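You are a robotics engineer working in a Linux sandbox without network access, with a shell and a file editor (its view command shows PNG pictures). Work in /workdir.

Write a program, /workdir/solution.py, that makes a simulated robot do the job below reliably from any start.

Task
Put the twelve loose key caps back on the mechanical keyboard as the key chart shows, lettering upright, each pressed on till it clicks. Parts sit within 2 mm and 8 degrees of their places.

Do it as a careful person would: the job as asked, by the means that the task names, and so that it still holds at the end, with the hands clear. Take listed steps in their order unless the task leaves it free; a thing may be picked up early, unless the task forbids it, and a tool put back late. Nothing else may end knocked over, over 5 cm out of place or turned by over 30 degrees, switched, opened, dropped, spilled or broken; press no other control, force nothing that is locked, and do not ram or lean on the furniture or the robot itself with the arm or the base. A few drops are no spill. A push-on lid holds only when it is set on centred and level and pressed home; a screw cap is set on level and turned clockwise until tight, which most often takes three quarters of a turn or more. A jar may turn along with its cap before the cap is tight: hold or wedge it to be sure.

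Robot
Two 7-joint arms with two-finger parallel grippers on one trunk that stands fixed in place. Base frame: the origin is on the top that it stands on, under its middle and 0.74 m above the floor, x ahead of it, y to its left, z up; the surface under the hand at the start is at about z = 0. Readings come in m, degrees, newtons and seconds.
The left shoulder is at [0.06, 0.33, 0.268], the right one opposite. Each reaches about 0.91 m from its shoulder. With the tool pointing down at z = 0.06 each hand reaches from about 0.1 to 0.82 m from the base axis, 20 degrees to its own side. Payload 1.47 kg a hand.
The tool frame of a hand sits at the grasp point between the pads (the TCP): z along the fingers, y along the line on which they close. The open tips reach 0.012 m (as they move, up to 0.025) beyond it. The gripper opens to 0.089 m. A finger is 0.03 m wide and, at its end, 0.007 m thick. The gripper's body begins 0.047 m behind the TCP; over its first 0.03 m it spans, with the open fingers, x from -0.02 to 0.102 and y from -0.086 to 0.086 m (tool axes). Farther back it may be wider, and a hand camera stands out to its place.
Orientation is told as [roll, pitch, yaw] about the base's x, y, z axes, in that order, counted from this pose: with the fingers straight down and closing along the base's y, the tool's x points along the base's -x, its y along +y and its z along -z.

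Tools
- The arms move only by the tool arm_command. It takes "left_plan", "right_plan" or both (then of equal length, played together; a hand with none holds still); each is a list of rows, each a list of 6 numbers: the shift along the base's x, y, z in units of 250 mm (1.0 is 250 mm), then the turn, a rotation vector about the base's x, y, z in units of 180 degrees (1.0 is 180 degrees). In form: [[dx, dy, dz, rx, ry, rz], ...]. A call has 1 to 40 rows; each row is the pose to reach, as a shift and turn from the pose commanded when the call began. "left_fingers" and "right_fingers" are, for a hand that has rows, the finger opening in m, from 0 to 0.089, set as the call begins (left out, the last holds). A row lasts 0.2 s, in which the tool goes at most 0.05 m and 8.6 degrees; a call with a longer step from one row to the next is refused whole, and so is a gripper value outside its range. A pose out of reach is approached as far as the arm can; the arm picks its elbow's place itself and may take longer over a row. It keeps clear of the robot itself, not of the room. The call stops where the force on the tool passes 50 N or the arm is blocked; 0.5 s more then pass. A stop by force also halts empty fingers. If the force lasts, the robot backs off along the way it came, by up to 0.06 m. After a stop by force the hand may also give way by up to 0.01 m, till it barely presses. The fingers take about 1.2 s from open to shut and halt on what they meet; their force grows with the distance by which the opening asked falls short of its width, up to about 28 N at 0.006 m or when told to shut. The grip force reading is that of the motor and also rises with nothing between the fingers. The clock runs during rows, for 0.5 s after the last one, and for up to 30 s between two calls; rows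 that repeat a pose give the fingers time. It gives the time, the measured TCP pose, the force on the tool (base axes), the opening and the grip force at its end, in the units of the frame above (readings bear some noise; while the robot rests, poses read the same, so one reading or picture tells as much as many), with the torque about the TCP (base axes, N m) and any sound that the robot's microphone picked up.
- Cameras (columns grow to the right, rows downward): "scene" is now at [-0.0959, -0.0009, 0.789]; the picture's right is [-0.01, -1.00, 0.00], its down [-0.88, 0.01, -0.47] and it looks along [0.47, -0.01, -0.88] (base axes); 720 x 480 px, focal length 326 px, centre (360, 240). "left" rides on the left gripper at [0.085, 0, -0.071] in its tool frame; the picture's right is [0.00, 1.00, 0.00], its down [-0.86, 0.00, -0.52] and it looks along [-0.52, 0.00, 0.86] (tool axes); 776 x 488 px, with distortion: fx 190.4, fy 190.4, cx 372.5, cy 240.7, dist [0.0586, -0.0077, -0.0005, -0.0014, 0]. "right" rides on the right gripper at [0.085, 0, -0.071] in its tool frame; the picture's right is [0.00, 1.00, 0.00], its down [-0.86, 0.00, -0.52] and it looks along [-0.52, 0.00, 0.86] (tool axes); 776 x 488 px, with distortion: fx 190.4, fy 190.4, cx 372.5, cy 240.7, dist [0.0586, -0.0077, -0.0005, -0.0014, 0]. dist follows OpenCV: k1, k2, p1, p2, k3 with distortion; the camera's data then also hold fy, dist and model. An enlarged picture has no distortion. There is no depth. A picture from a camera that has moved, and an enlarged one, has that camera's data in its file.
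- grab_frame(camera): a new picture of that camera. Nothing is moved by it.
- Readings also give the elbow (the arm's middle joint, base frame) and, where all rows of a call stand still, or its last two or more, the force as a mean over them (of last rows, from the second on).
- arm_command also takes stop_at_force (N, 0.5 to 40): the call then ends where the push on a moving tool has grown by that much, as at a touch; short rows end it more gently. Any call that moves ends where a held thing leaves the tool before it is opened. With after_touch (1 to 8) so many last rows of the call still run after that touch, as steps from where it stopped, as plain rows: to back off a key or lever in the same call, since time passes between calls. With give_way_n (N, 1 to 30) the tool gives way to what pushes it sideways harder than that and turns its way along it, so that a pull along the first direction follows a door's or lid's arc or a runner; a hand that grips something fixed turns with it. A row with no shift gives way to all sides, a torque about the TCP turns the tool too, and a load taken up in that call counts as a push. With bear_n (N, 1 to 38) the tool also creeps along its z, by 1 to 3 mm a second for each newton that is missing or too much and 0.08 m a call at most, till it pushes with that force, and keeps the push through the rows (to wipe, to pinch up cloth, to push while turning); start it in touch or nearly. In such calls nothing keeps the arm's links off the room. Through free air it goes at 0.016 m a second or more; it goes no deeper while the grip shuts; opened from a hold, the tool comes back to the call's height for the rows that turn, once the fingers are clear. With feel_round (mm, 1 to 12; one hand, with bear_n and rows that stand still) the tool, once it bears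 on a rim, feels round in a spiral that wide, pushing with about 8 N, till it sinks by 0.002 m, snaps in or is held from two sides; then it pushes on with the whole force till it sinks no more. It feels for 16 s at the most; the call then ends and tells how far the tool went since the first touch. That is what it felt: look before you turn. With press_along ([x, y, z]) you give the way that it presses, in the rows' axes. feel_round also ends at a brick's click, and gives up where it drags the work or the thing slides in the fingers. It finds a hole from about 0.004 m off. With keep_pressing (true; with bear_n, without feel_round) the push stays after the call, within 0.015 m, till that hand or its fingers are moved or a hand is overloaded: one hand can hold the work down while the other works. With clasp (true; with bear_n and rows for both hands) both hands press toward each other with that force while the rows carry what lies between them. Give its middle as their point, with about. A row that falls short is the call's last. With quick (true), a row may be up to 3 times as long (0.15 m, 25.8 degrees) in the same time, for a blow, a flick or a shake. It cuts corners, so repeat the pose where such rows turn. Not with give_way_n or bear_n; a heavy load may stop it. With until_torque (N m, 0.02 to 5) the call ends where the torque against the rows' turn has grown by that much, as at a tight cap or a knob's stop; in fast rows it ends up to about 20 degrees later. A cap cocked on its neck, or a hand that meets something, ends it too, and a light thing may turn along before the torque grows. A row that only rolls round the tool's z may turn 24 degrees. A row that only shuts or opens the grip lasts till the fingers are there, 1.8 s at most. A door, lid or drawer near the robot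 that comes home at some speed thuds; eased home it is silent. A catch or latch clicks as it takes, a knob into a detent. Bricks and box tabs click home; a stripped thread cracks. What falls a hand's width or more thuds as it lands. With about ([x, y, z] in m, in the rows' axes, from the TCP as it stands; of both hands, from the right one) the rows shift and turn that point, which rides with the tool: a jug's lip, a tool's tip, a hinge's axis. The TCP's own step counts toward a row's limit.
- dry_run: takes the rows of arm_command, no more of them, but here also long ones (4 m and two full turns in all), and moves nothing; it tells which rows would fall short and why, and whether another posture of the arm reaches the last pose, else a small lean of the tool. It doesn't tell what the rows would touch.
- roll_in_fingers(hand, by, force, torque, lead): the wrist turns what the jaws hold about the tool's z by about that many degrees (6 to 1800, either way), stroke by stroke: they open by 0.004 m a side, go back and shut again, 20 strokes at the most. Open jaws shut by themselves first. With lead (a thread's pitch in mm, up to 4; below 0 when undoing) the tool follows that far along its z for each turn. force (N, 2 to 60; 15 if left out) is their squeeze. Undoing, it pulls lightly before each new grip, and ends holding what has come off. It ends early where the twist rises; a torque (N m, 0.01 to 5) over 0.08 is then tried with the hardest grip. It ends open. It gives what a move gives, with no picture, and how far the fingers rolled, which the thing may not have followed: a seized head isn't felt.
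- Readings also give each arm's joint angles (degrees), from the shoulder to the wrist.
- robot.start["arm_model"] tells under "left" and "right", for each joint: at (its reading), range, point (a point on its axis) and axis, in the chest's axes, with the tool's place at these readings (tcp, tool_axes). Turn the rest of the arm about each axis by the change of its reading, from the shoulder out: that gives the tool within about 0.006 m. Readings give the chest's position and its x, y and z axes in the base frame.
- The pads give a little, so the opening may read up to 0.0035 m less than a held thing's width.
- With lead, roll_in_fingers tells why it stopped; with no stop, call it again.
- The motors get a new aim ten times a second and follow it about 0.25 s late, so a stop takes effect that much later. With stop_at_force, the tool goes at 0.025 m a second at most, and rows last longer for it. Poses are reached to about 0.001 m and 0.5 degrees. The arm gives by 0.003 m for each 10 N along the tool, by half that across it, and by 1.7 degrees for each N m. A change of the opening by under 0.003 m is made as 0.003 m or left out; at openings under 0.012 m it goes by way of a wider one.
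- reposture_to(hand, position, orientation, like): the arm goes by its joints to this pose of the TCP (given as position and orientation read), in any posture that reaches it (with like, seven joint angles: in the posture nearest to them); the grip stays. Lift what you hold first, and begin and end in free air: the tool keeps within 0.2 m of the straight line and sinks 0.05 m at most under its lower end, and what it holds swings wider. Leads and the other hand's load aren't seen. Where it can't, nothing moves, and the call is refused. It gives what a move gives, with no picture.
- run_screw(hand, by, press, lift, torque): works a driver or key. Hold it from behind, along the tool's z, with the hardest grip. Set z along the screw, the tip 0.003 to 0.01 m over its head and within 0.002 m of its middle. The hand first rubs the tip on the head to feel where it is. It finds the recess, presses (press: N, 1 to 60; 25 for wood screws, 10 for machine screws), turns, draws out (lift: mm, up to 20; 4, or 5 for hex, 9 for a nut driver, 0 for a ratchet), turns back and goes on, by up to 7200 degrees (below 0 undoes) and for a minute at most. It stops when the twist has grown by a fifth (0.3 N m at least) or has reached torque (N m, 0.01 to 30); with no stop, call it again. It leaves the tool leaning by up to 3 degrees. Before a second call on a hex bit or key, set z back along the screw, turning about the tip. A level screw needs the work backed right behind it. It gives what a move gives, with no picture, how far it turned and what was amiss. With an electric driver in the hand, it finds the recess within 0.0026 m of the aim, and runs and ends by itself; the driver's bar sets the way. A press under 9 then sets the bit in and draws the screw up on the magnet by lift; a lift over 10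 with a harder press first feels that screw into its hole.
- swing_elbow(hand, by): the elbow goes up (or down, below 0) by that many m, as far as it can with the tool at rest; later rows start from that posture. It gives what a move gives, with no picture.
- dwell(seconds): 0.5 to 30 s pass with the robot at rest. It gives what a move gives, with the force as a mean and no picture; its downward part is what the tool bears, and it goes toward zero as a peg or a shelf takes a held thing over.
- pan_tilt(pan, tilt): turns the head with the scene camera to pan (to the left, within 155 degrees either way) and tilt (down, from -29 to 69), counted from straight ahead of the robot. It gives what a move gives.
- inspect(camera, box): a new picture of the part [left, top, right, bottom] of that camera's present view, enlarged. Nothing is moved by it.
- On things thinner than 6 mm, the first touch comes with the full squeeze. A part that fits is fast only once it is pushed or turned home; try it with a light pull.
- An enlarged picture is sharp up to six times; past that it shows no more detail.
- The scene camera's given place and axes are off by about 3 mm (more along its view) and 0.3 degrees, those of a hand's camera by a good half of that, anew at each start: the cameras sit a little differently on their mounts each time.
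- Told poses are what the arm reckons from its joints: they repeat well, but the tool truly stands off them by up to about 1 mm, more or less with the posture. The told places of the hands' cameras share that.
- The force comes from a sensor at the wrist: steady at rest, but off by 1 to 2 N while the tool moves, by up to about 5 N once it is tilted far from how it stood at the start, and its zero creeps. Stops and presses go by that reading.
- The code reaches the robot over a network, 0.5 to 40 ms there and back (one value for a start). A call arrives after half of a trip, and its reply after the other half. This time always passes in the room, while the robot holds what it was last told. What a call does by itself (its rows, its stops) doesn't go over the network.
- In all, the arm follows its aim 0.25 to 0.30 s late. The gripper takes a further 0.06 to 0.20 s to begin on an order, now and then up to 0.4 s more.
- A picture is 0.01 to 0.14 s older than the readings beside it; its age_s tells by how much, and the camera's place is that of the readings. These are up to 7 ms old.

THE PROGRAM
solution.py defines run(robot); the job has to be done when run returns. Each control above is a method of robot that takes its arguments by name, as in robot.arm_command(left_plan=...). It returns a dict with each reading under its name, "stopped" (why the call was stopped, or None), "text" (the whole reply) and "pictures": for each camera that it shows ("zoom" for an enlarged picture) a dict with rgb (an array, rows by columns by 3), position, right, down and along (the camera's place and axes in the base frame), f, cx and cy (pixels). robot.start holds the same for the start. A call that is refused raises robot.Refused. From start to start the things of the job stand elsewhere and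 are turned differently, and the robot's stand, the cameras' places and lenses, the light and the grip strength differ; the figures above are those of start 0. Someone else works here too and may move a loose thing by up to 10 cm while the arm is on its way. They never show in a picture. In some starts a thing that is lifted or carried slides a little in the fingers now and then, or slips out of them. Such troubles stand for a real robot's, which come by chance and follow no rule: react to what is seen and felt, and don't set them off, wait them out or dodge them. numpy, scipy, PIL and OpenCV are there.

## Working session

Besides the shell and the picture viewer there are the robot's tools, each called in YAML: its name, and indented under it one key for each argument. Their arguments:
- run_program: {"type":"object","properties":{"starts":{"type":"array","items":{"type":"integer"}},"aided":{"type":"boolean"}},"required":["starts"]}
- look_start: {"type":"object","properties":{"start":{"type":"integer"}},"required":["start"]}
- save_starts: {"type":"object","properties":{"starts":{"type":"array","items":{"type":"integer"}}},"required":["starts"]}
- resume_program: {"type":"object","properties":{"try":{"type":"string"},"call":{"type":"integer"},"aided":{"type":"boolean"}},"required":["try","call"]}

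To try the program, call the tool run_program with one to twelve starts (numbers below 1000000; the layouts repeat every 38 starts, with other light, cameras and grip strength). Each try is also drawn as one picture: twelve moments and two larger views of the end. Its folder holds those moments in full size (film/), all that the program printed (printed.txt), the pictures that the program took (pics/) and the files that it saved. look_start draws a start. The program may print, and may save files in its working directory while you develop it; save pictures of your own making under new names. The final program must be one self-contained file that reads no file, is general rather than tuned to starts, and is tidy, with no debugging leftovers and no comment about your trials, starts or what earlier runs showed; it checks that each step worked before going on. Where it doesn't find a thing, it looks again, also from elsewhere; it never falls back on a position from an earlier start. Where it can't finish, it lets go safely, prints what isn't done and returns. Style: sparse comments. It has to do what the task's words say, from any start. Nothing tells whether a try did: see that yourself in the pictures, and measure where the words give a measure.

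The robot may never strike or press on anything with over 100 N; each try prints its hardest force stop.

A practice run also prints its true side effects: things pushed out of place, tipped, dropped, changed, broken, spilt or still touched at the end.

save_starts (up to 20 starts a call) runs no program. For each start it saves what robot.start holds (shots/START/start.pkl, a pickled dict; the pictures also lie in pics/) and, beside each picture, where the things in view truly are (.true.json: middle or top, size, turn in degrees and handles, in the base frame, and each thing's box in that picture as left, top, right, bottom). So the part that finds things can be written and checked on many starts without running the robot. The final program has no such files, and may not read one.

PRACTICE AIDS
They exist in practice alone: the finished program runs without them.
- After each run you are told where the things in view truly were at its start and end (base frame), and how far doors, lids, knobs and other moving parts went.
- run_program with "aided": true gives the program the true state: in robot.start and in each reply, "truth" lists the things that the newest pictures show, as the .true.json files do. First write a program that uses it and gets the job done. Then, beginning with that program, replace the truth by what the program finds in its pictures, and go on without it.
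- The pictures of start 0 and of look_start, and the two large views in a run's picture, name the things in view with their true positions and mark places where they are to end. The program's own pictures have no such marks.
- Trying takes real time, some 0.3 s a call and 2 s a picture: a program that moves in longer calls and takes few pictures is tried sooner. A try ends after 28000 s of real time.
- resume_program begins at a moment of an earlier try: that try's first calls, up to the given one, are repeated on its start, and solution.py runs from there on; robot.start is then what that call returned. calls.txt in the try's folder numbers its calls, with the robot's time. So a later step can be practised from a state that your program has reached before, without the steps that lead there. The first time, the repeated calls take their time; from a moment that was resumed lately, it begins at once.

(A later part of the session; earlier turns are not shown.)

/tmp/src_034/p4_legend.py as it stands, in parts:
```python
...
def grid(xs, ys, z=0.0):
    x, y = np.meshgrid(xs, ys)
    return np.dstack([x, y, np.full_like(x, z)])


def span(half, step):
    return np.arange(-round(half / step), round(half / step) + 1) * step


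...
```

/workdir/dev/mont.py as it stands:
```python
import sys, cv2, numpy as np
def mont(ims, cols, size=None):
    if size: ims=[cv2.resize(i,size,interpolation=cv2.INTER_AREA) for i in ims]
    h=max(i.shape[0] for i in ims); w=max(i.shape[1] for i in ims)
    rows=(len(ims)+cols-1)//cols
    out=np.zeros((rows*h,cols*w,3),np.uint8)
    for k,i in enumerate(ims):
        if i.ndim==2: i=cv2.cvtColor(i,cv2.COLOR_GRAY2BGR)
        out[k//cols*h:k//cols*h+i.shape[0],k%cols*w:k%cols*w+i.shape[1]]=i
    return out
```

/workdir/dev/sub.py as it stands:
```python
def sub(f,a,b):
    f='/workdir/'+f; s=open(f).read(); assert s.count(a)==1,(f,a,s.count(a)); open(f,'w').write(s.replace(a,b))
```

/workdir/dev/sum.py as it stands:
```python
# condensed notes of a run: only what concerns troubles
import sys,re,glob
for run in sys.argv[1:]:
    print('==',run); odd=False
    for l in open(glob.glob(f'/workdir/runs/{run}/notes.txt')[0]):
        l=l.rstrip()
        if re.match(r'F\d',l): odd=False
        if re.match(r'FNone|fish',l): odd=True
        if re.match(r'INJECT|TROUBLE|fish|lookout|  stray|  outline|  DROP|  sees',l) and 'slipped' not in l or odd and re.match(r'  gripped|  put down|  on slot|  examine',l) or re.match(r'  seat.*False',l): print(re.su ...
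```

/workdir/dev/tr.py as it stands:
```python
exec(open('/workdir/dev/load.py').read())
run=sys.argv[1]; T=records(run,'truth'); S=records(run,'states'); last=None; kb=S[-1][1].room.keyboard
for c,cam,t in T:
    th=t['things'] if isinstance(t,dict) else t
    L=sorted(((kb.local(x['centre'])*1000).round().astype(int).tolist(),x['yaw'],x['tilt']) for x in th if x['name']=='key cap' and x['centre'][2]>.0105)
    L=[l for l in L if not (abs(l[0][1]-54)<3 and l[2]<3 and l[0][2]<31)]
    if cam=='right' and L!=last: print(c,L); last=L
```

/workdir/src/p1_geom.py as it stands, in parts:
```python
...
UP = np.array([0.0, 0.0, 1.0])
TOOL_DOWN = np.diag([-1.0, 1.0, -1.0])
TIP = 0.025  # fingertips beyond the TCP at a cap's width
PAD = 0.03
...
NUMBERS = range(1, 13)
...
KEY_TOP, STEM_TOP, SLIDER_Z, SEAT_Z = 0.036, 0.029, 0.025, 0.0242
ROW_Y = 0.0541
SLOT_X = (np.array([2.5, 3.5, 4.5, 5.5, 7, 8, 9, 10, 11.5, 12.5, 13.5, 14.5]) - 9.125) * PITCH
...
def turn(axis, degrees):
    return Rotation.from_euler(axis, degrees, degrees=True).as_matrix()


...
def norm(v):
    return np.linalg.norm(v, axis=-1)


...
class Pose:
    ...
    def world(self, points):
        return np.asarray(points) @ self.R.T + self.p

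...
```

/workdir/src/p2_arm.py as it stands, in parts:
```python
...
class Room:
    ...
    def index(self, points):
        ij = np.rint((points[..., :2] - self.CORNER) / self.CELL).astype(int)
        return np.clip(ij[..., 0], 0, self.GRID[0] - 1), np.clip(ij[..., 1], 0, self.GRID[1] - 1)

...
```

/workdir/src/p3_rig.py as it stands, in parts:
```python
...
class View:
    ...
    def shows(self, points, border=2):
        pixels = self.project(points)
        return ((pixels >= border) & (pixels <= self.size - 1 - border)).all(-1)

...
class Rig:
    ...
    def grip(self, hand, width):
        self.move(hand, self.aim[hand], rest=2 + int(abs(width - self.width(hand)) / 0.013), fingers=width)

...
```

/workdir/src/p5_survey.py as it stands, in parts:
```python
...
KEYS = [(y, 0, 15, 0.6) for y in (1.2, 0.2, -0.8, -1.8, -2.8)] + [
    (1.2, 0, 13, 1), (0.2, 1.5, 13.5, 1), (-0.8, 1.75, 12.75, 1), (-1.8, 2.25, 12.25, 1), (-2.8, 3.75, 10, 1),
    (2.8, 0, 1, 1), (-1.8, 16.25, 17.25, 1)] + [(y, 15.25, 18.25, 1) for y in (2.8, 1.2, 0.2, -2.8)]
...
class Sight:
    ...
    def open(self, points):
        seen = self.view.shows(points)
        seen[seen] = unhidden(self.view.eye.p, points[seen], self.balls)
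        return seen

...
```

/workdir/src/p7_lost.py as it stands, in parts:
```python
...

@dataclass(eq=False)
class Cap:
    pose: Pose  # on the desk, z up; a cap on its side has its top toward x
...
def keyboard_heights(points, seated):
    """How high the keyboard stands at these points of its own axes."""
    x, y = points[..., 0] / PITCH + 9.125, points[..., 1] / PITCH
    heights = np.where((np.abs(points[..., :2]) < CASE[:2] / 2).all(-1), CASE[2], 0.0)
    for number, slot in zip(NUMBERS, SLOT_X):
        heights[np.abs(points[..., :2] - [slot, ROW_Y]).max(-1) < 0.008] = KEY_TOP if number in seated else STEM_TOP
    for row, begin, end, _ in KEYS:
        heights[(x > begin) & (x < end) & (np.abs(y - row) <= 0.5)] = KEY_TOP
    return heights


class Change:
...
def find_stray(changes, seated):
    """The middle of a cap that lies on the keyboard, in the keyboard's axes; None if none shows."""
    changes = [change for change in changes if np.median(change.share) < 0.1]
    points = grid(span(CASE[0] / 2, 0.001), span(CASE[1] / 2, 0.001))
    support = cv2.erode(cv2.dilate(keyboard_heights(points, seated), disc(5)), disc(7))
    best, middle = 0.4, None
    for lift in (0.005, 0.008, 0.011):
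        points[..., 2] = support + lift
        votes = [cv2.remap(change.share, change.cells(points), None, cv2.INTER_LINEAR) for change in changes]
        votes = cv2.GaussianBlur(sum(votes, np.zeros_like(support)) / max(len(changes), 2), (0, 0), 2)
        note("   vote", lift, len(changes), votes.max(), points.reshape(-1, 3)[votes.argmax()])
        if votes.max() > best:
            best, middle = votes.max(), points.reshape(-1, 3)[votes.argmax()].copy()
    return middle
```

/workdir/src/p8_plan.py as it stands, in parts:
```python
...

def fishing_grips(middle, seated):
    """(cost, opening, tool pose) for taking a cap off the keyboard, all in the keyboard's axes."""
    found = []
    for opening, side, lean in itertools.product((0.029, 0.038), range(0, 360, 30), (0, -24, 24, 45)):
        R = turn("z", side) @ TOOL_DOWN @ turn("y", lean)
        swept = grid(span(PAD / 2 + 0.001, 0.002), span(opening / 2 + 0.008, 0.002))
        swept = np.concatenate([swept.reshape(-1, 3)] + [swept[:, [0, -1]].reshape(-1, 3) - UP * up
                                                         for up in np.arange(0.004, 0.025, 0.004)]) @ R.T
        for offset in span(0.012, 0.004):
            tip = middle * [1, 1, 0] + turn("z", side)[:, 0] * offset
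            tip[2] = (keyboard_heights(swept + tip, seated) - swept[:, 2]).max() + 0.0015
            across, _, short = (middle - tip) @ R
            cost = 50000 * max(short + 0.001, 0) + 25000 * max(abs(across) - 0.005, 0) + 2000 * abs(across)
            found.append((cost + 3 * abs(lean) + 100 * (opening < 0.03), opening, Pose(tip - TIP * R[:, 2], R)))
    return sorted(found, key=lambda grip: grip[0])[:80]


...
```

```bash
cd /workdir && python3 dev/sum.py 037_start33 | head -60; python3 dev/tr.py 037_start33 | head -20; python3 dev/sum.py 036_start37 | head -70; python3 dev/tr.py 036_start37
```

```text
== 037_start33
INJECT slot 12 [0.1015 0.0542 0.0943]
 DROP at [ 0.2774 -0.0542 0.134 ] None None
 stray [0.108 0.04 0.03 ] ['scene', 'left', 'right']
fish [0.108 0.04 0.03 ] left 0.038 [0.108 0.04 0.0625] [ -0. -0. -150.] 425 425
 on slot None
 gripped 0.0 22.2 [-0.1 0.1 0.4] False
TROUBLE no cap is between the fingers
 stray [0.108 0.04 0.03 ] ['scene', 'left', 'right']
fish [0.108 0.04 0.03 ] left 0.038 [0.108 0.04 0.0625] [ 0. 0. 180.] 425 425
 gripped 0.0 23.1 [ 0. -0.2 0.1] False
TROUBLE no cap is between the fingers
 stray [0.107 0.04 0.03 ] ['scene', 'left', 'right']
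fish [0.107 0.04 0.03 ] left 0.038 [0.107 0.04 0.0625] [ -0. -0. -120.] 425 425
 on slot None
 gripped 0.0 22.7 [-0. 0.3 0.1] False
TROUBLE no cap is between the fingers
 stray [0.107 0.039 0.03 ] ['scene', 'left', 'right']
fish [0.107 0.039 0.03 ] left 0.038 [0.107 0.039 0.0625] [ 0. 0. 150.] 425 425
 gripped 0.0 22.7 [ 0. -0.4 0.4] False
TROUBLE no cap is between the fingers
 stray [0.108 0.04 0.03 ] ['scene', 'left', 'right']
fish [0.108 0.04 0.03 ] left 0.038 [0.108 0.04 0.0625] [ -0. -0. -90.] 425 425
 on slot None
 gripped 0.0 22.7 [ 0.1 -0. 0.1] False
TROUBLE no cap is between the fingers
 stray [0.107 0.04 0.03 ] ['scene', 'left', 'right']
fish [0.107 0.04 0.03 ] left 0.038 [0.107 0.04 0.0625] [ 0. 0. 120.] 425 425
 gripped 0.0 23.1 [-0.7 -0.2 0.3] False
TROUBLE no cap is between the fingers
INJECT keys 11 [ 0.0591 -0.01 0.134 ]
 DROP at [ 0.2052 -0.0089 0.1725] None None
 stray [0.108 0.039 0.03 ] ['scene', 'left', 'right']
fish [0.108 0.039 0.03 ] left 0.038 [0.108 0.039 0.0625] [ 0. 0. -60.] 425 425
 on slot None
 gripped 0.0 22.3 [-0. 0.4 0.2] False
TROUBLE no cap is between the fingers
 stray [0.108 0.04 0.03 ] ['scene', 'left', 'right']
fish [0.108 0.04 0.03 ] right 0.038 [0.108 0.04 0.0625] [ 0. 0. -30.] 425 425
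 gripped 0.0 22.8 [-0.1 -0.4 0.1] False
TROUBLE no cap is between the fingers
 stray [0.108 0.04 0.03 ] ['scene', 'left', 'right']
fish [0.108 0.04 0.03 ] right 0.038 [0.108 0.04 0.0625] [ 0. 0. -60.] 425 425
 on slot None
 gripped 0.0 22.7 [-0.2 -0.1 -0.1] False
TROUBLE no cap is between the fingers
 stray [0.107 0.04 0.03 ] ['scene', 'left', 'right']
fish [0.107 0.04 0.03 ] right 0.038 [0.107 0.04 0.0625] [ -0. -0. -90.] 425 425
 gripped 0.0 23.2 [-0.2 0.2 0.1] False
TROUBLE no cap is between the fingers
 stray [0.108 0.04 0.03 ] ['scene', 'left', 'right']
fish [0.108 0.04 0.03 ] right 0.038 [0.108 0.04 0.0625] [0. 0. 0.] 425 425
 on slot None
 gripped 0.0 23.0 [ 0.3 0.3 -0.1] False
TROUBLE no cap is between the fingers
 stray [0.108 0.04 0.03 ] ['scene', 'left', 'right']
fish [0.108 0.04 0.03 ] left 0.038 [0.108 0.04 0.0625] [ 0. 0. 90.] 425 425
 gripped 0.0 22.2 [ 0.1 -0.1 0. ] False
TROUBLE no cap is between the fingers
INJECT keys 1 [-0.1368 -0.0113 0.1066]
12 []
46 [([107, 42, 27], 99.0, 99)]
210 [([67, -8, 42], -89.0, 0), ([107, 42, 27], 99.0, 99)]
383 [([-141, -11, 45], -1.0, 99), ([67, -8, 42], -89.0, 0), ([107, 42, 27], 99.0, 99)]
731 [([-141, -11, 45], -1.0, 99), ([50, 39, 33], -117.0, 125), ([67, -8, 42], -89.0, 0), ([107, 42, 27], 99.0, 99)]
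816 [([-141, -11, 45], -1.0, 99), ([67, -8, 42], -89.0, 0), ([107, 42, 27], 99.0, 99)]
1003 [([-141, -11, 45], -1.0, 99), ([39, -54, 45], 48.0, 99), ([67, -8, 42], -89.0, 0), ([107, 42, 27], 99.0, 99)]
== 036_start37
INJECT desk 2 [-0.2538 -0.0721 0.1163]
 DROP at [ 0.2069 -0.0492 0.1766] None None
 stray [ 0.142 -0.061 0.024] 0.13753808 ['scene', 'left', 'right']
 outline 101 0.31 [-18.2 3.4 0. ] -25
INJECT slot 1 [-0.126 0.0541 0.0945]
 DROP at [ 0.3162 -0.1639 0.135 ] None None
 stray [-0.126 0.061 0.024] 0.9219653 ['scene', 'left', 'right']
fish [-0.126 0.061 0.024] left 0.038 [-0.126 0.061 0.0555] [ 0. 0. 180.] 375 375
 on slot 1 0.987 [0.2 2.3 0. ] -0.8
 on slot 1 0.986 [0.3 3. 0. ] -0.7
 on slot 1 0.977 [1.1 2.4 0. ] -0.7
 outline 180 0.78 [-2.4 -1. 0. ] 10
 outline 180 0.8 [0.5 0.4 0. ] 10
 gripped 0.0181 22.7 [-0.6 -0.4 0.1] False
 put down [ 0.14 -0.1 0. ] 180.0 [-0.2 -0.3 -1.5]
 outline 101 0.82 [-2.1 -0. 0. ] 180
 outline 101 0.81 [ 0.7 -0.6 0. ] 180
 gripped 0.0181 23.1 [ 0.1 -0.1 -0.2] False
 put down [ 0.2 -0.04 0. ] 120.0 [ 0.4 -0. -1.7]
INJECT slot 6 [-0.0216 0.0537 0.0944]
 DROP at [ 0.3398 -0.2712 0.1351] None None
 stray [-0.063 0.044 0.027] 0.9064142 ['scene', 'left', 'right']
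fish [-0.063 0.044 0.027] left 0.038 [-0.063 0.052 0.0555] [ -0. -0. -90.] 316 316
 gripped 0.0185 23.1 [-0.4 -0.1 0.1] False
 put down [ 0.41 -0.28 0. ] 90.0 [-0.2 0. 1.9]
 outline 180 0.72 [ 1. -6.5 0. ] 100
 outline 180 0.52 [-0.1 1.5 0. ] 95
 gripped 0.0185 23.3 [-0.4 -0.4 0.1] False
 put down [ 0.41 -0.34 0. ] -90.0 [-0.3 -0.2 -1.8]
 outline 101 0.86 [-0.7 -3.1 0. ] -90
 outline 101 0.6 [ 0.3 -0. 0. ] -90
 gripped 0.0181 22.5 [-0.2 -0.1 -0. ] False
 put down [ 0.41 -0.31 0. ] 90.0 [ 0.6 -0.1 -1.6]
INJECT slot 11 [0.0787 0.0539 0.095 ]
 DROP at [ 0.3315 -0.3684 0.1338] None None
 stray [0.087 0.061 0.024] 0.922801 ['scene', 'left', 'right']
fish [0.087 0.061 0.024] right 0.038 [0.0766 0.067 0.0555] [ 0. 0. -30.] 574 574
 on slot 11 0.983 [0.2 0.8 0. ] -3.3
 on slot 11 0.983 [0.4 0.9 0. ] -3.3
 on slot 11 0.984 [-0.3 0.9 0. ] -3.0
INJECT slot 10 [0.0594 0.0541 0.0947]
 DROP at [ 0.3446 -0.3645 0.1336] None None
 stray [0.067 0.061 0.024] 0.93604344 ['scene', 'left', 'right']
fish [0.067 0.061 0.024] right 0.038 [0.059 0.061 0.0555] [ 0. 0. 180.] 466 466
 gripped 0.0166 22.6 [-5.3 0.2 -1.4] False
 put down [ 0.41 -0.37 0. ] 90.0 [ 0.1 0.2 -8. ]
 examine 10 0.982 0.182 [-0.2 2.7 0. ] -178.7
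INJECT slot 3 [-0.0828 0.0547 0.0947]
 DROP at [ 0.3531 -0.2182 0.1339] None None
 stray [-0.09 0.056 0.034] 0.9509082 ['scene', 'left', 'right']
fish [-0.09 0.056 0.034] left 0.029 [-0.082 0.056 0.0555] [ 0. 0. 180.] 191 191
 on slot 3 0.991 [-0.7 -0.2 -0. ] 1.3
 on slot 3 0.991 [-0.6 -0.2 -0. ] 1.3
 on slot 3 0.989 [ 0.2 -0.1 -0. ] 1.1
INJECT keys 4 [-0.0453 -0.0089 0.132 ]
 DROP at [ 0.2714 -0.2451 0.1711] None None
 stray [-0.054 -0.003 0.041] 0.74377567 ['scene', 'left', 'right']
fish [-0.054 -0.003 0.041] left 0.038 [-0.054 -0.003 0.0625] [ 0. 0. 180.] 0 0
 gripped 0.017 23.1 [ 0.2 -0.4 0.1] False
 put down [ 0.14 -0.1 0. ] 60.0 [-0.1 -0.2 -2.2]
 examine 4 0.985 0.100 [0.1 0.7 0. ] -179.4
 seat 4 nb [-1] rubbed 0 nudge [0. 0.] False
 seat 6 nb [1] rubbed 0 nudge [0. 0.] False
INJECT desk 5 [ 0.3581 -0.0786 0.1154]
 DROP at [ 0.196 -0.6636 0.1749] None NoneException ignored on flushing sys.stdout:
BrokenPipeError: [Errno 32] Broken pipe
Traceback (most recent call last):
  File "/workdir/dev/tr.py", line 2, in <module>
    run=sys.argv[1]; T=records(run,'truth'); S=records(run,'states'); last=None; kb=S[-1][1].room.keyboard
                                               ~~~~~~~^^^^^^^^^^^^^^
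  File "<string>", line 24, in records
  File "<string>", line 25, in thaw
  File "<string>", line 25, in <genexpr>
  File "<string>", line 18, in thaw
  File "<string>", line 23, in thaw
  File "<string>", line 17, in thaw
KeyError: 'Snapshot'
```

```bash
cd /workdir && cat src/p6_close.py && ls runs/037_start33 runs/037_start33/pics | head -40; cat dev/at.py dev/load.py; sed -n 1,5p src/p5_survey.py; grep -n "def span\|def grid\|def disc" -A5 src/*.py
```

```text
# ---------------------------------------------------------------- close looks with a hand's camera

# Outline of a finger in mm, y from its pad: end, end, outward.
FINGER_EDGES = [
    ((14.4, 3, 24.4), (14.4, 6.6, 24.4), (0, 0, 1.5)),
    ((14.4, 7.5, 22.6), (14.4, 7.5, 7.6), (0, 1, 0)),
    ((14.4, 8.2, 5.8), (14.4, 10.4, 5.8), (0, 0, 1.5)),
    ((14.4, 11.5, 3.6), (14.4, 11.5, -3.4), (0, 1, 0)),
    ((10.4, 0, 24.1), (-7.6, 0, 24.1), (0, -1, 0)),
]


def finger_outline(width):
    """Points on both fingers' edges and their outward directions, in the tool's axes."""
    points = np.concatenate([np.linspace(a, b, 8) for a, b, _ in FINGER_EDGES]) / 1000 + [0, width / 2, 0]
    outward = np.repeat([edge[2] for edge in FINGER_EDGES], 8, 0)
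    return np.r_[points, points * [1, -1, 1]], np.r_[outward, outward * [1, -1, 1]]


def camera_error(view, tool, width):
    """How far the camera stands from its supposed place, by the fingers, and the share of their outline seen."""
    points, outward = finger_outline(width)
    points, outward, error = tool.world(points), outward @ tool.R.T, np.zeros(3)
    for reach, step, gap, gain in ((0.008, 0.0008, 0.0007, 3), (0.001, 0.0002, 0.0002, 0.3),
                                   (0.0002, 0.00005, 0.00012, 0.3)):
        errors = error + np.array(list(itertools.product(span(reach, step), repeat=3)))
        seen = points - errors[:, None]
        dark = view.shade(points - error - 0.001 * outward).mean() + 10
        contrast = (view.shade(seen + gap * outward) - view.shade(seen - gap * outward)) / dark
        best = np.tanh(gain * contrast).sum(1).argmax()
        error = errors[best]
    return error, (contrast[best] > 0.08).mean()


def slot_pose(keyboard, number):
    return keyboard * Pose.flat(SLOT_X[number - 1], ROW_Y, 0, SEAT_Z)


def nearest_slots(points):
    """Numbers and middles of the stems that are nearest to these points of the keyboard's axes."""
    index = np.abs(points[:, :1] - SLOT_X).argmin(1)
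    return index + 1, np.c_[SLOT_X[index], np.tile([ROW_Y, SLIDER_Z], (len(index), 1))]


def find_stems(view, keyboard):
    """Middles of the red switch stems that show along the F row, in the keyboard's axes."""
    cell = float(np.clip(view.grain(keyboard.world([0, ROW_Y, SLIDER_Z])), 0.0002, 0.0003))
    local = grid(span(0.17, cell), span(0.025, cell) + ROW_Y, SLIDER_Z)
    points = keyboard.world(local)
    rgb = cv2.GaussianBlur(view.sample(points).astype(np.float32), (0, 0), 1)
    shown = view.shows(points)
    red = (rgb[..., 0] - np.maximum(rgb[..., 1], rgb[..., 2]) > 0.25 * rgb[..., 0] + 4) & shown
    red = cv2.morphologyEx(red.astype(np.uint8), cv2.MORPH_CLOSE, disc(round(0.001 / cell)))
    labels, count = ndimage.label(ndimage.binary_fill_holes(red))
    cut = set(labels[cv2.erode(shown.astype(np.uint8), disc(1), borderValue=0) == 0])
    stems = []
    for label, box in enumerate(ndimage.find_objects(labels), 1):
        blob = local[box][labels[box] == label]
        if label not in cut and 28e-6 < len(blob) * cell ** 2 < 75e-6 and 0.006 < np.ptp(blob[:, 0]) < 0.011:
            stems.append(blob.mean(0))
    return np.reshape(stems, (-1, 3))


def fit_row(view, keyboard, empty):
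    """The keyboard's pose by the stems in view, and the numbers of their slots; None if they don't fit."""
    stems = find_stems(view, keyboard)
    rays = keyboard.world(stems) - view.eye.p
    steep = norm(rays[:, :2]) < -0.85 * rays[:, 2]
    stems, rays = stems[steep], rays[steep]
    numbers, slots = nearest_slots(stems)
    if not len(stems) or not set(numbers) <= set(empty) or norm(stems - slots).max() > 0.008:
        return None
    pivot = Pose(slots.mean(0) * [1, 1, 0], np.eye(3))

    def moved(x):
        return keyboard * pivot * Pose.flat(x[0] * 0.005, x[1] * 0.005, x[3] * 0.5, x[2] * 0.001) * pivot.inverse()

    def misfit(x):
        to_slots = moved(x).world(slots) - view.eye.p
        return np.r_[(to_slots - rays * to_slots[:, 2:] / rays[:, 2:])[:, :2].ravel() / 0.00015, x]

    fit = least_squares(misfit, np.zeros(4))
    return (moved(fit.x), set(numbers)) if np.abs(fit.fun[:-4]).max() < 6 else None
runs/037_start33:
calls.txt
film
film.png
moves.txt
notes.txt
pics
printed.txt
reads.pkl
solution.py
states.pkl
truth.pkl
views.pkl

runs/037_start33/pics:
000_left.json
000_left.png
000_right.json
000_right.png
000_scene.json
000_scene.png
002_scene.json
002_scene.png
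005_scene.json
005_scene.png
007_zoom.json
007_zoom.png
010_zoom.json
010_zoom.png
011_scene.json
011_scene.png
012_left.json
012_left.png
013_right.json
013_right.png
014_zoom.json
014_zoom.png
015_zoom.json
015_zoom.png
016_zoom.json
# pictures taken near a robot time: at.py run t0 t1
import sys,glob,re,cv2,os
sys.path.insert(0,'/workdir/dev')
from mont import mont
def pics(run):
    d=glob.glob(f'/workdir/runs/{run}')[0]
    calls=[l.split() for l in open(d+'/calls.txt') if l[0].isdigit()]
    calls=[c for c in calls if c[3] in ('inspect','grab_frame')]
    files=[f for f in sorted(glob.glob(d+'/pics/*.png'),key=lambda f:int(os.path.basename(f).split('_')[0])) if not os.path.basename(f).startswith('000')]
    return calls,files
if __name__=='__main__':
    ims=[]
    for a in sys.argv[1:]:
        run,t0,t1=a.split(':')
        calls,files=pics(run)
        k=len(files)-len(calls)
        for c,f in zip(calls,files[k:]):
            if float(t0)<=float(c[1])<=float(t1):
                print(c[:2],os.path.basename(f)); im=cv2.imread(f); cv2.putText(im,os.path.basename(f)[:-4],(5,20),0,.7,(0,255,255),2); ims.append(im)
    cv2.imwrite('/tmp/a.png',mont(ims,2 if len(ims)<=4 else 3,None if len(ims)<=4 else (582,366)))
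import pickle,glob,json,sys,os,zlib
sys.path.insert(0,'/workdir/dev')
exec(''.join(open(p).read() for p in sorted(glob.glob('/workdir/src/p?_*.py'))))
_h=open('/workdir/dev/harness.py').read()
exec(_h[_h.index('def freeze'):_h.index('KEEP_RGB = [')])
import time
from mont import mont
np.set_printoptions(precision=4,suppress=True,linewidth=200)
def note(*a): pass
def views(run):
    out=[]
    for e in pickle.load(open(glob.glob(f'/workdir/runs/{run}*/log.pkl')[0],'rb')):
        v=View.__new__(View); v.rgb=e['rgb']; v.eye=Pose(*e['eye']); v.focal=e['focal']; v.centre=e['centre']; v.lens=e['lens']; v.size=np.array(v.rgb.shape[1::-1])
        v.tag=e['tag']; v.hand=e['hand']; v.tool=e['tool'] and Pose(*e['tool']); v.width=e['width']; out.append(v)
    return out
def save(name,im): cv2.imwrite(name,im[...,::-1] if im.ndim==3 else im)
def pic(run,n,kind='zoom'):
    base=glob.glob(f'/workdir/runs/{run}*/pics/{n:03d}_{kind}.png')[0]
    d=json.load(open(base[:-3]+'json')); d['rgb']=cv2.imread(base)[...,::-1]
    return View(d)
def records(run,name):
    f=open(glob.glob(f'/workdir/runs/{run}/{name}.pkl')[0],'rb'); out=[]
    try:
        while True: out.append(thaw(pickle.loads(zlib.decompress(pickle.load(f))),{}))
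    except EOFError: return out
_files={}
def fill(run,v):
    import at
    if run not in _files:
        calls,files=at.pics(run); _files[run]=dict(zip([int(c[0]) for c in calls][::-1],files[::-1]))
    v.file=_files[run][v.call]; v.rgb=np.ascontiguousarray(cv2.imread(v.file)[...,::-1]); return v


# ---------------------------------------------------------------- finding things on the desk

# Keys in pitches: row's middle, from, to, brightness.
src/p4_legend.py:34:def grid(xs, ys, z=0.0):
src/p4_legend.py-35-    x, y = np.meshgrid(xs, ys)
src/p4_legend.py-36-    return np.dstack([x, y, np.full_like(x, z)])
src/p4_legend.py-37-
src/p4_legend.py-38-
src/p4_legend.py:39:def span(half, step):
src/p4_legend.py-40-    return np.arange(-round(half / step), round(half / step) + 1) * step
src/p4_legend.py-41-
src/p4_legend.py-42-
src/p4_legend.py-43-def standardise(values):
src/p4_legend.py-44-    values = values - values.mean(-1, keepdims=True)
--
src/p5_survey.py:22:def disc(radius):
src/p5_survey.py-23-    return cv2.getStructuringElement(cv2.MORPH_ELLIPSE, (2 * radius + 1,) * 2)
src/p5_survey.py-24-
src/p5_survey.py-25-
src/p5_survey.py-26-def unhidden(eye, points, balls):
src/p5_survey.py-27-    """Which points no ball hides from the eye."""
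```

```bash
cd /workdir && grep -n "^@" runs/037_start33/notes.txt | sed -n 4,12p; python3 dev/at.py 037_start33:50:95
```

```text
14:@ 34 t 29.5
19:@ 39 t 34.2 back off
20:@ 40 t 36.6
27:@ 50 t 40.6
35:@ 63 t 58.3 back off
36:@ 65 t 62.6
43:@ 75 t 66.7
49:@ 83 t 80.9 back off
50:@ 85 t 85.2
['68', '66.7'] 077_zoom.png
['69', '66.8'] 078_scene.png
['70', '66.8'] 079_left.png
['71', '66.9'] 080_right.png
['72', '69.0'] 081_zoom.png
['73', '69.2'] 082_zoom.png
['74', '69.2'] 083_zoom.png
['75', '69.2'] 084_zoom.png
['80', '75.8'] 090_zoom.png
['88', '89.1'] 100_zoom.png
['89', '89.4'] 101_scene.png
['90', '89.4'] 102_left.png
['91', '89.4'] 103_right.png
['92', '91.5'] 104_zoom.png
['93', '91.6'] 105_zoom.png
['94', '91.7'] 106_zoom.png
['95', '91.7'] 107_zoom.png
```

View /tmp/a.png

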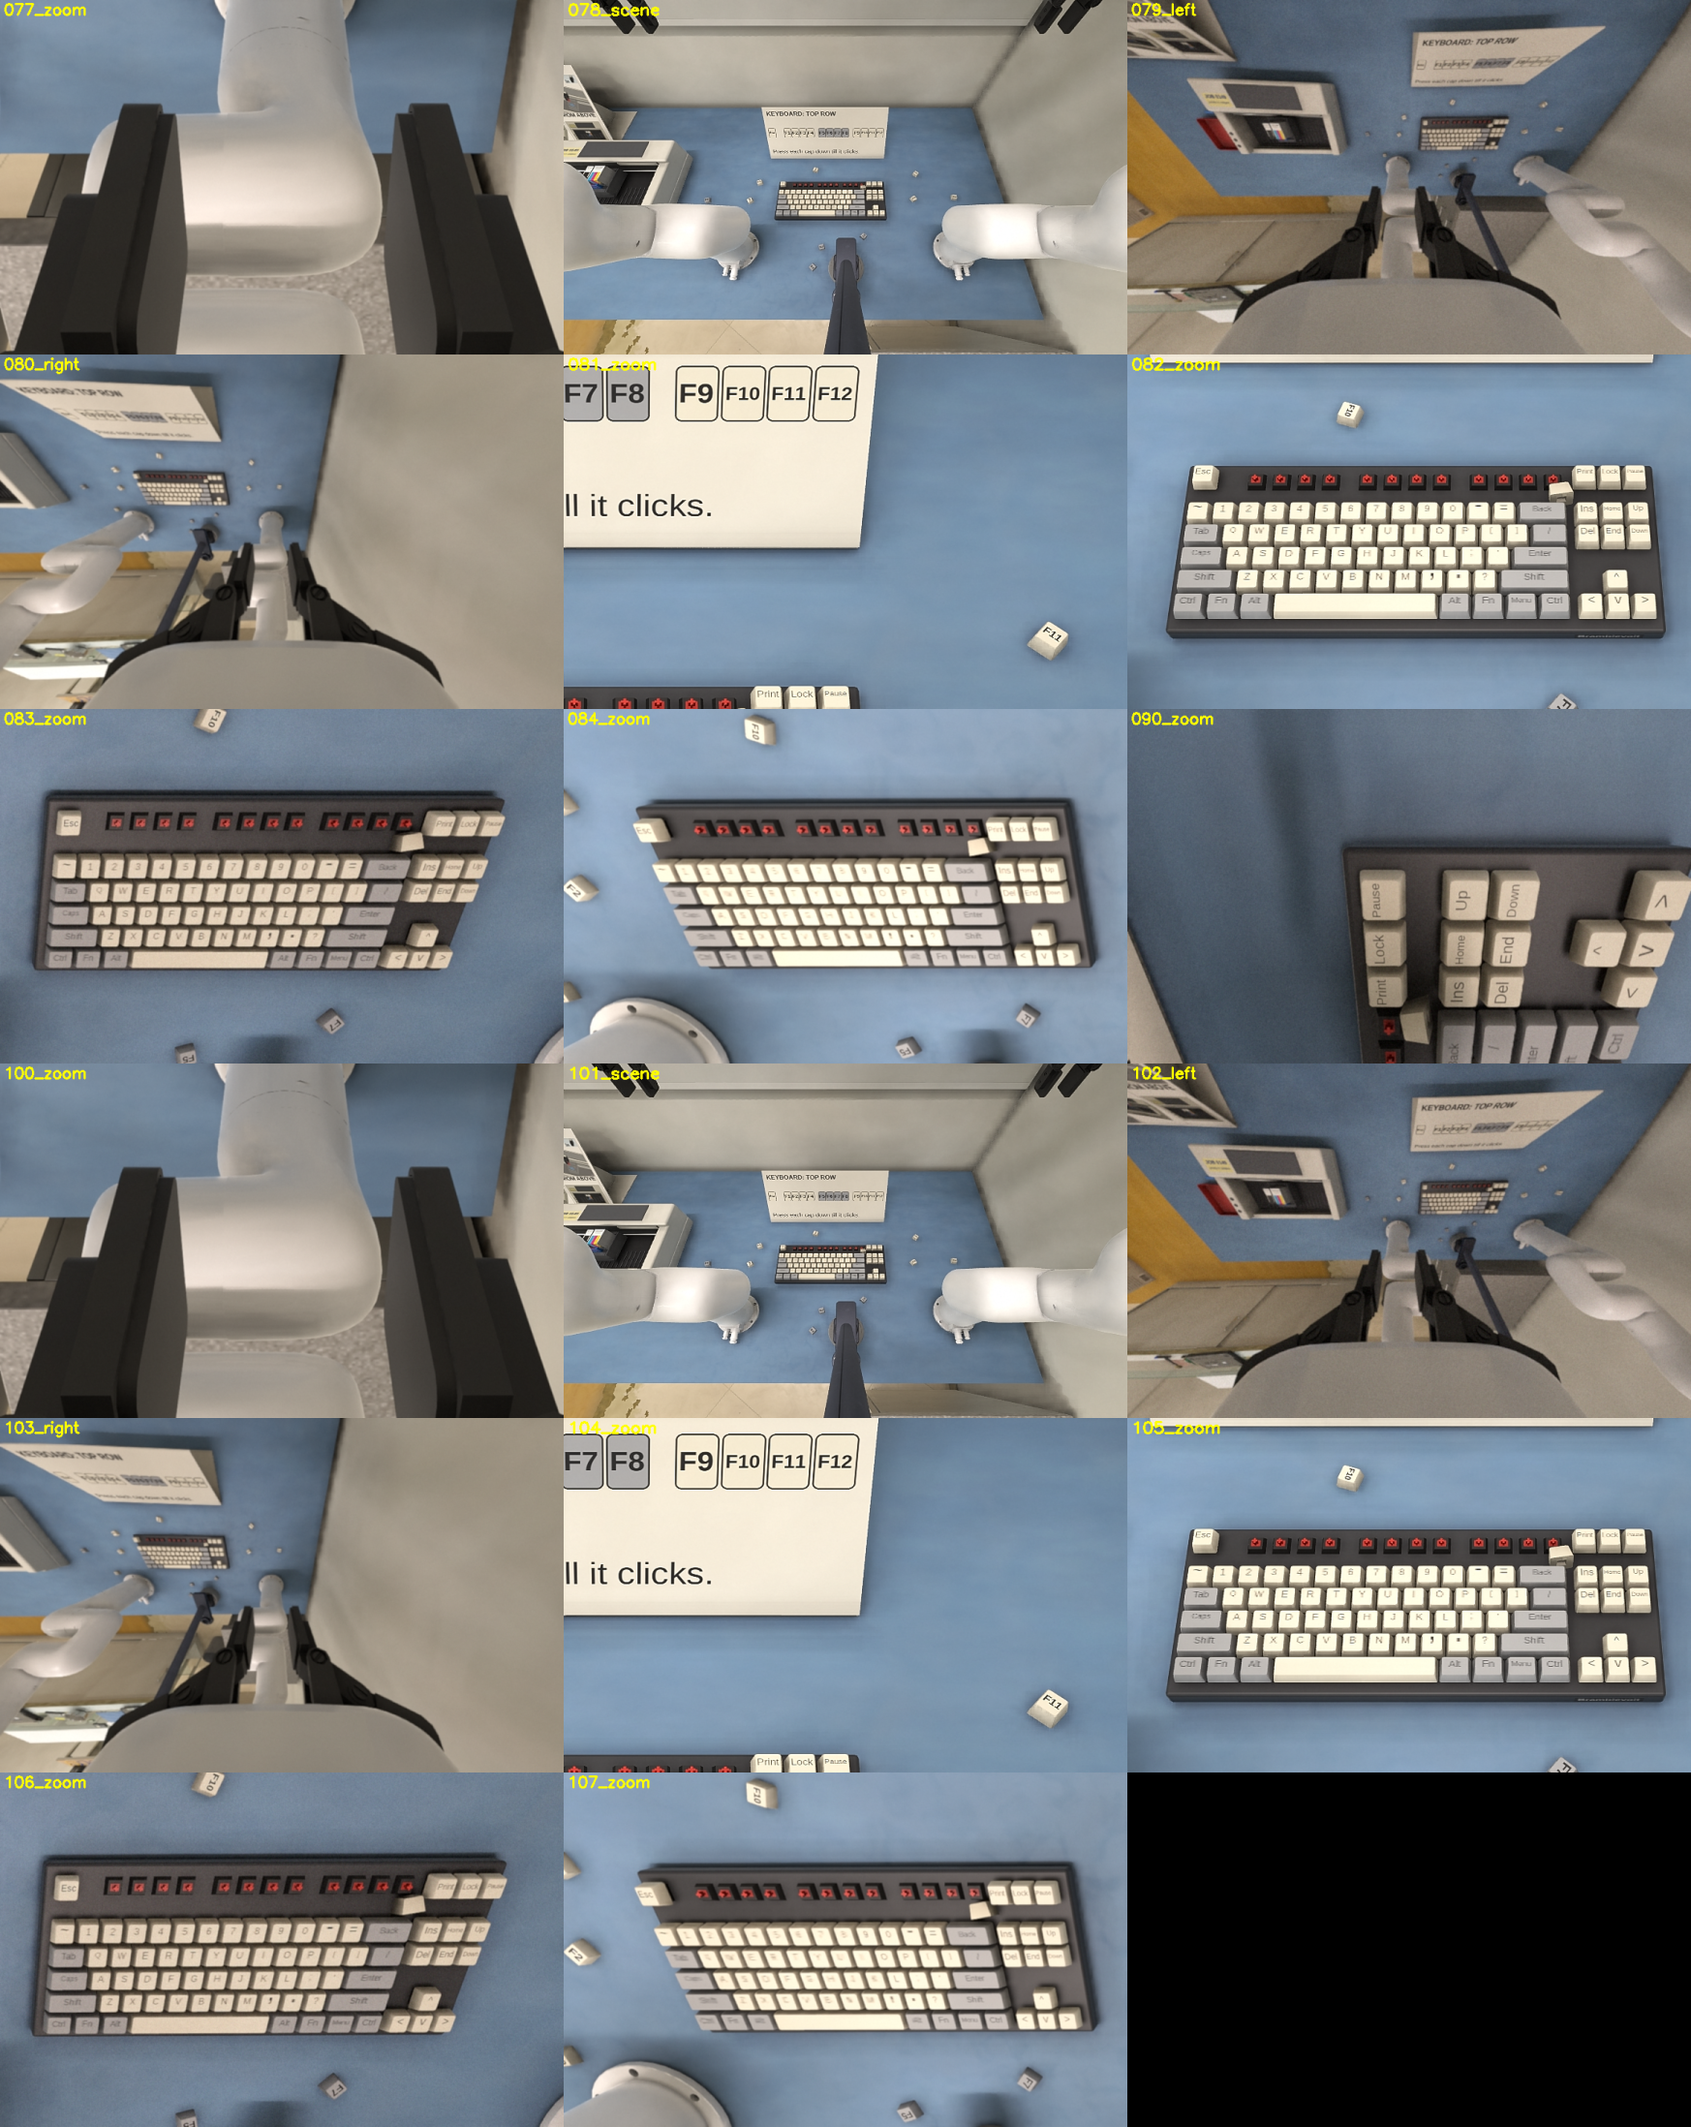

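```bash
cd /workdir && cat > /tmp/e.py <<'EOF'
exec(open('dev/sub.py').read())
sub('src/p7_lost.py','''    for number, slot in zip(NUMBERS, SLOT_X):
        heights[np.abs(points[..., :2] - [slot, ROW_Y]).max(-1) < 0.008] = KEY_TOP if number in seated else STEM_TOP
    for row, begin, end, _ in KEYS:
        heights[(x > begin) & (x < end) & (np.abs(y - row) <= 0.5)] = KEY_TOP
''','''    for number, slot in zip(NUMBERS, SLOT_X):
        off = np.maximum(np.abs(points[..., 0] - slot), np.abs(points[..., 1] - ROW_Y))
        for half, height in ((0.0075, SLIDER_Z), (0.003, STEM_TOP)):
            heights[off < half] = KEY_TOP if number in seated else height
    for row, begin, end, _ in KEYS:
        heights[(x > begin + 0.1) & (x < end - 0.1) & (np.abs(y - row) < 0.4)] = KEY_TOP
''')
sub('src/p7_lost.py','''    """The middle of a cap that lies on the keyboard, in the keyboard's axes; None if none shows."""''',
'''    """The point on which a cap lies on the keyboard, in the keyboard's axes; None if none shows."""''')
sub('src/p7_lost.py','''    best, middle = 0.4, None
''','''    best, foot = 0.4, None
''')
sub('src/p7_lost.py','''            best, middle = votes.max(), points.reshape(-1, 3)[votes.argmax()].copy()
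    return middle''','''            best, foot = votes.max(), points.reshape(-1, 3)[votes.argmax()] - UP * lift
    return foot''')
s=open('src/p8_plan.py').read()
a=s.index('def fishing_grips'); b=s.index('@dataclass(eq=False)\nclass Visit')
s=s[:a]+'''def fishing_grips(foot, seated):
    """(cost, opening, tool pose) for taking a cap off the keyboard, by how much of it comes between the pads."""
    ball = np.array(list(itertools.product(span(0.009, 0.001), repeat=3)))
    ball = ball[norm(ball) < 0.009] + foot + UP * 0.007
    found = []
    for opening, side, lean in itertools.product((0.029, 0.038), range(0, 360, 30), (0, -32, -18, 18, 32, 45)):
        R = turn("z", side) @ TOOL_DOWN @ turn("y", lean)
        swept = grid(span(PAD / 2, 0.0015), span(opening / 2 + 0.007, 0.002))
        swept = np.concatenate([swept.reshape(-1, 3)] + [swept[[0, -1]].reshape(-1, 3) - UP * up
                                                         for up in np.arange(0.002, 0.025, 0.002)]
                               + [swept[:, [0, -1]].reshape(-1, 3) - UP * up
                                  for up in np.arange(0.002, 0.025, 0.002)]) @ R.T
        tips = foot * [1, 1, 0] + span(0.018, 0.002)[:, None] * turn("z", side)[:, 0]
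        tips[:, 2] = (keyboard_heights(swept + tips[:, None], seated) - swept[:, 2]).max(1) + 0.0012
        across, _, beyond = np.moveaxis((ball - tips[:, None]) @ R, -1, 0)
        shares = ((np.abs(across) < PAD / 2) & (beyond < 0)).mean(1) - np.abs(across.mean(1))
        for tip, share in sorted(zip(tips, shares), key=lambda pair: -pair[1])[:2]:
            if share > 0.01:
                cost = -300 * np.log(min(share / 0.6, 1)) + 2 * abs(lean) + 100 * (opening < 0.03)
                found.append((cost, opening, Pose(tip - TIP * R[:, 2], R)))
    return sorted(found, key=lambda grip: grip[0])[:80]


'''+s[b:]
open('src/p8_plan.py','w').write(s)
EOF
python3 /tmp/e.py && cat > dev/f1.py <<'EOF'
exec(open('/workdir/dev/load.py').read())
for foot,seated in (([.107,.040,.019],set()),([-.098,.041,.019],set()),([-.098,.040,.019],set(range(1,13))),([.126,-.03,.019],set()),([.067,-.008,.036],set()),([-.09,.056,.025],{1,2}),([-.04,.054,.019],{4,5}),([-.143,.054,.019],set()),([0,.068,.019],set())):
    t=time.time(); G=fishing_grips(np.array(foot),seated)
    print(foot,len(seated),len(G),round(time.time()-t,2))
    seen=set()
    for c,o,T in G:
        tip=T.world(UP*TIP); lean=round(np.degrees(np.arccos(-T.R[2,2]))); k=(lean,round(np.degrees(np.arctan2(T.R[1,1],T.R[0,1])))%180,o)
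        if k in seen or len(seen)>3: continue
        seen.add(k); print('   ',round(c),k,(tip*1000).round(1),'low',round((tip[2]-abs(T.R[2,0])*.015)*1000,1))
EOF
python3 dev/f1.py
```

```text
[0.107, 0.04, 0.019] 0 14 0.5
    700 (45, 0, 0.038) [107.   28.   39.3] low 28.7
    800 (45, 0, 0.029) [107.   28.   39.3] low 28.7
    803 (32, 0, 0.038) [107.  28.  38.] low 30.0
    903 (32, 0, 0.029) [107.  28.  38.] low 30.0
[-0.098, 0.041, 0.019] 0 60 0.5
    144 (18, 0, 0.038) [-98.   49.   29.3] low 24.6
    156 (32, 0, 0.038) [-98.  53.  31.] low 23.0
    221 (45, 0, 0.038) [-98.   55.   33.7] low 23.1
    244 (18, 0, 0.029) [-98.   49.   29.3] low 24.6
[-0.098, 0.04, 0.019] 12 24 0.5
    700 (45, 0, 0.038) [-98.   28.   39.3] low 28.7
    800 (45, 0, 0.029) [-98.   28.   39.3] low 28.7
    803 (32, 0, 0.038) [-98.  28.  38.] low 30.0
    903 (32, 0, 0.029) [-98.  28.  38.] low 30.0
[0.126, -0.03, 0.019] 0 0 0.51
[0.067, -0.008, 0.036] 0 80 0.51
    0 (0, 90, 0.038) [67.  -8.  37.2] low 37.2
    0 (0, 120, 0.038) [67.  -8.  37.2] low 37.2
    0 (0, 150, 0.038) [67.  -8.  37.2] low 37.2
    0 (0, 0, 0.038) [67.  -8.  37.2] low 37.2/workdir/dev/f1.py:7: RuntimeWarning: invalid value encountered in arccos
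  tip=T.world(UP*TIP); lean=round(np.degrees(np.arccos(-T.R[2,2]))); k=(lean,round(np.degrees(np.arctan2(T.R[1,1],T.R[0,1])))%180,o)
Traceback (most recent call last):
  File "/workdir/dev/f1.py", line 7, in <module>
    tip=T.world(UP*TIP); lean=round(np.degrees(np.arccos(-T.R[2,2]))); k=(lean,round(np.degrees(np.arctan2(T.R[1,1],T.R[0,1])))%180,o)
                              ~~~~~^^^^^^^^^^^^^^^^^^^^^^^^^^^^^^^^^^
ValueError: cannot convert float NaN to integer
```

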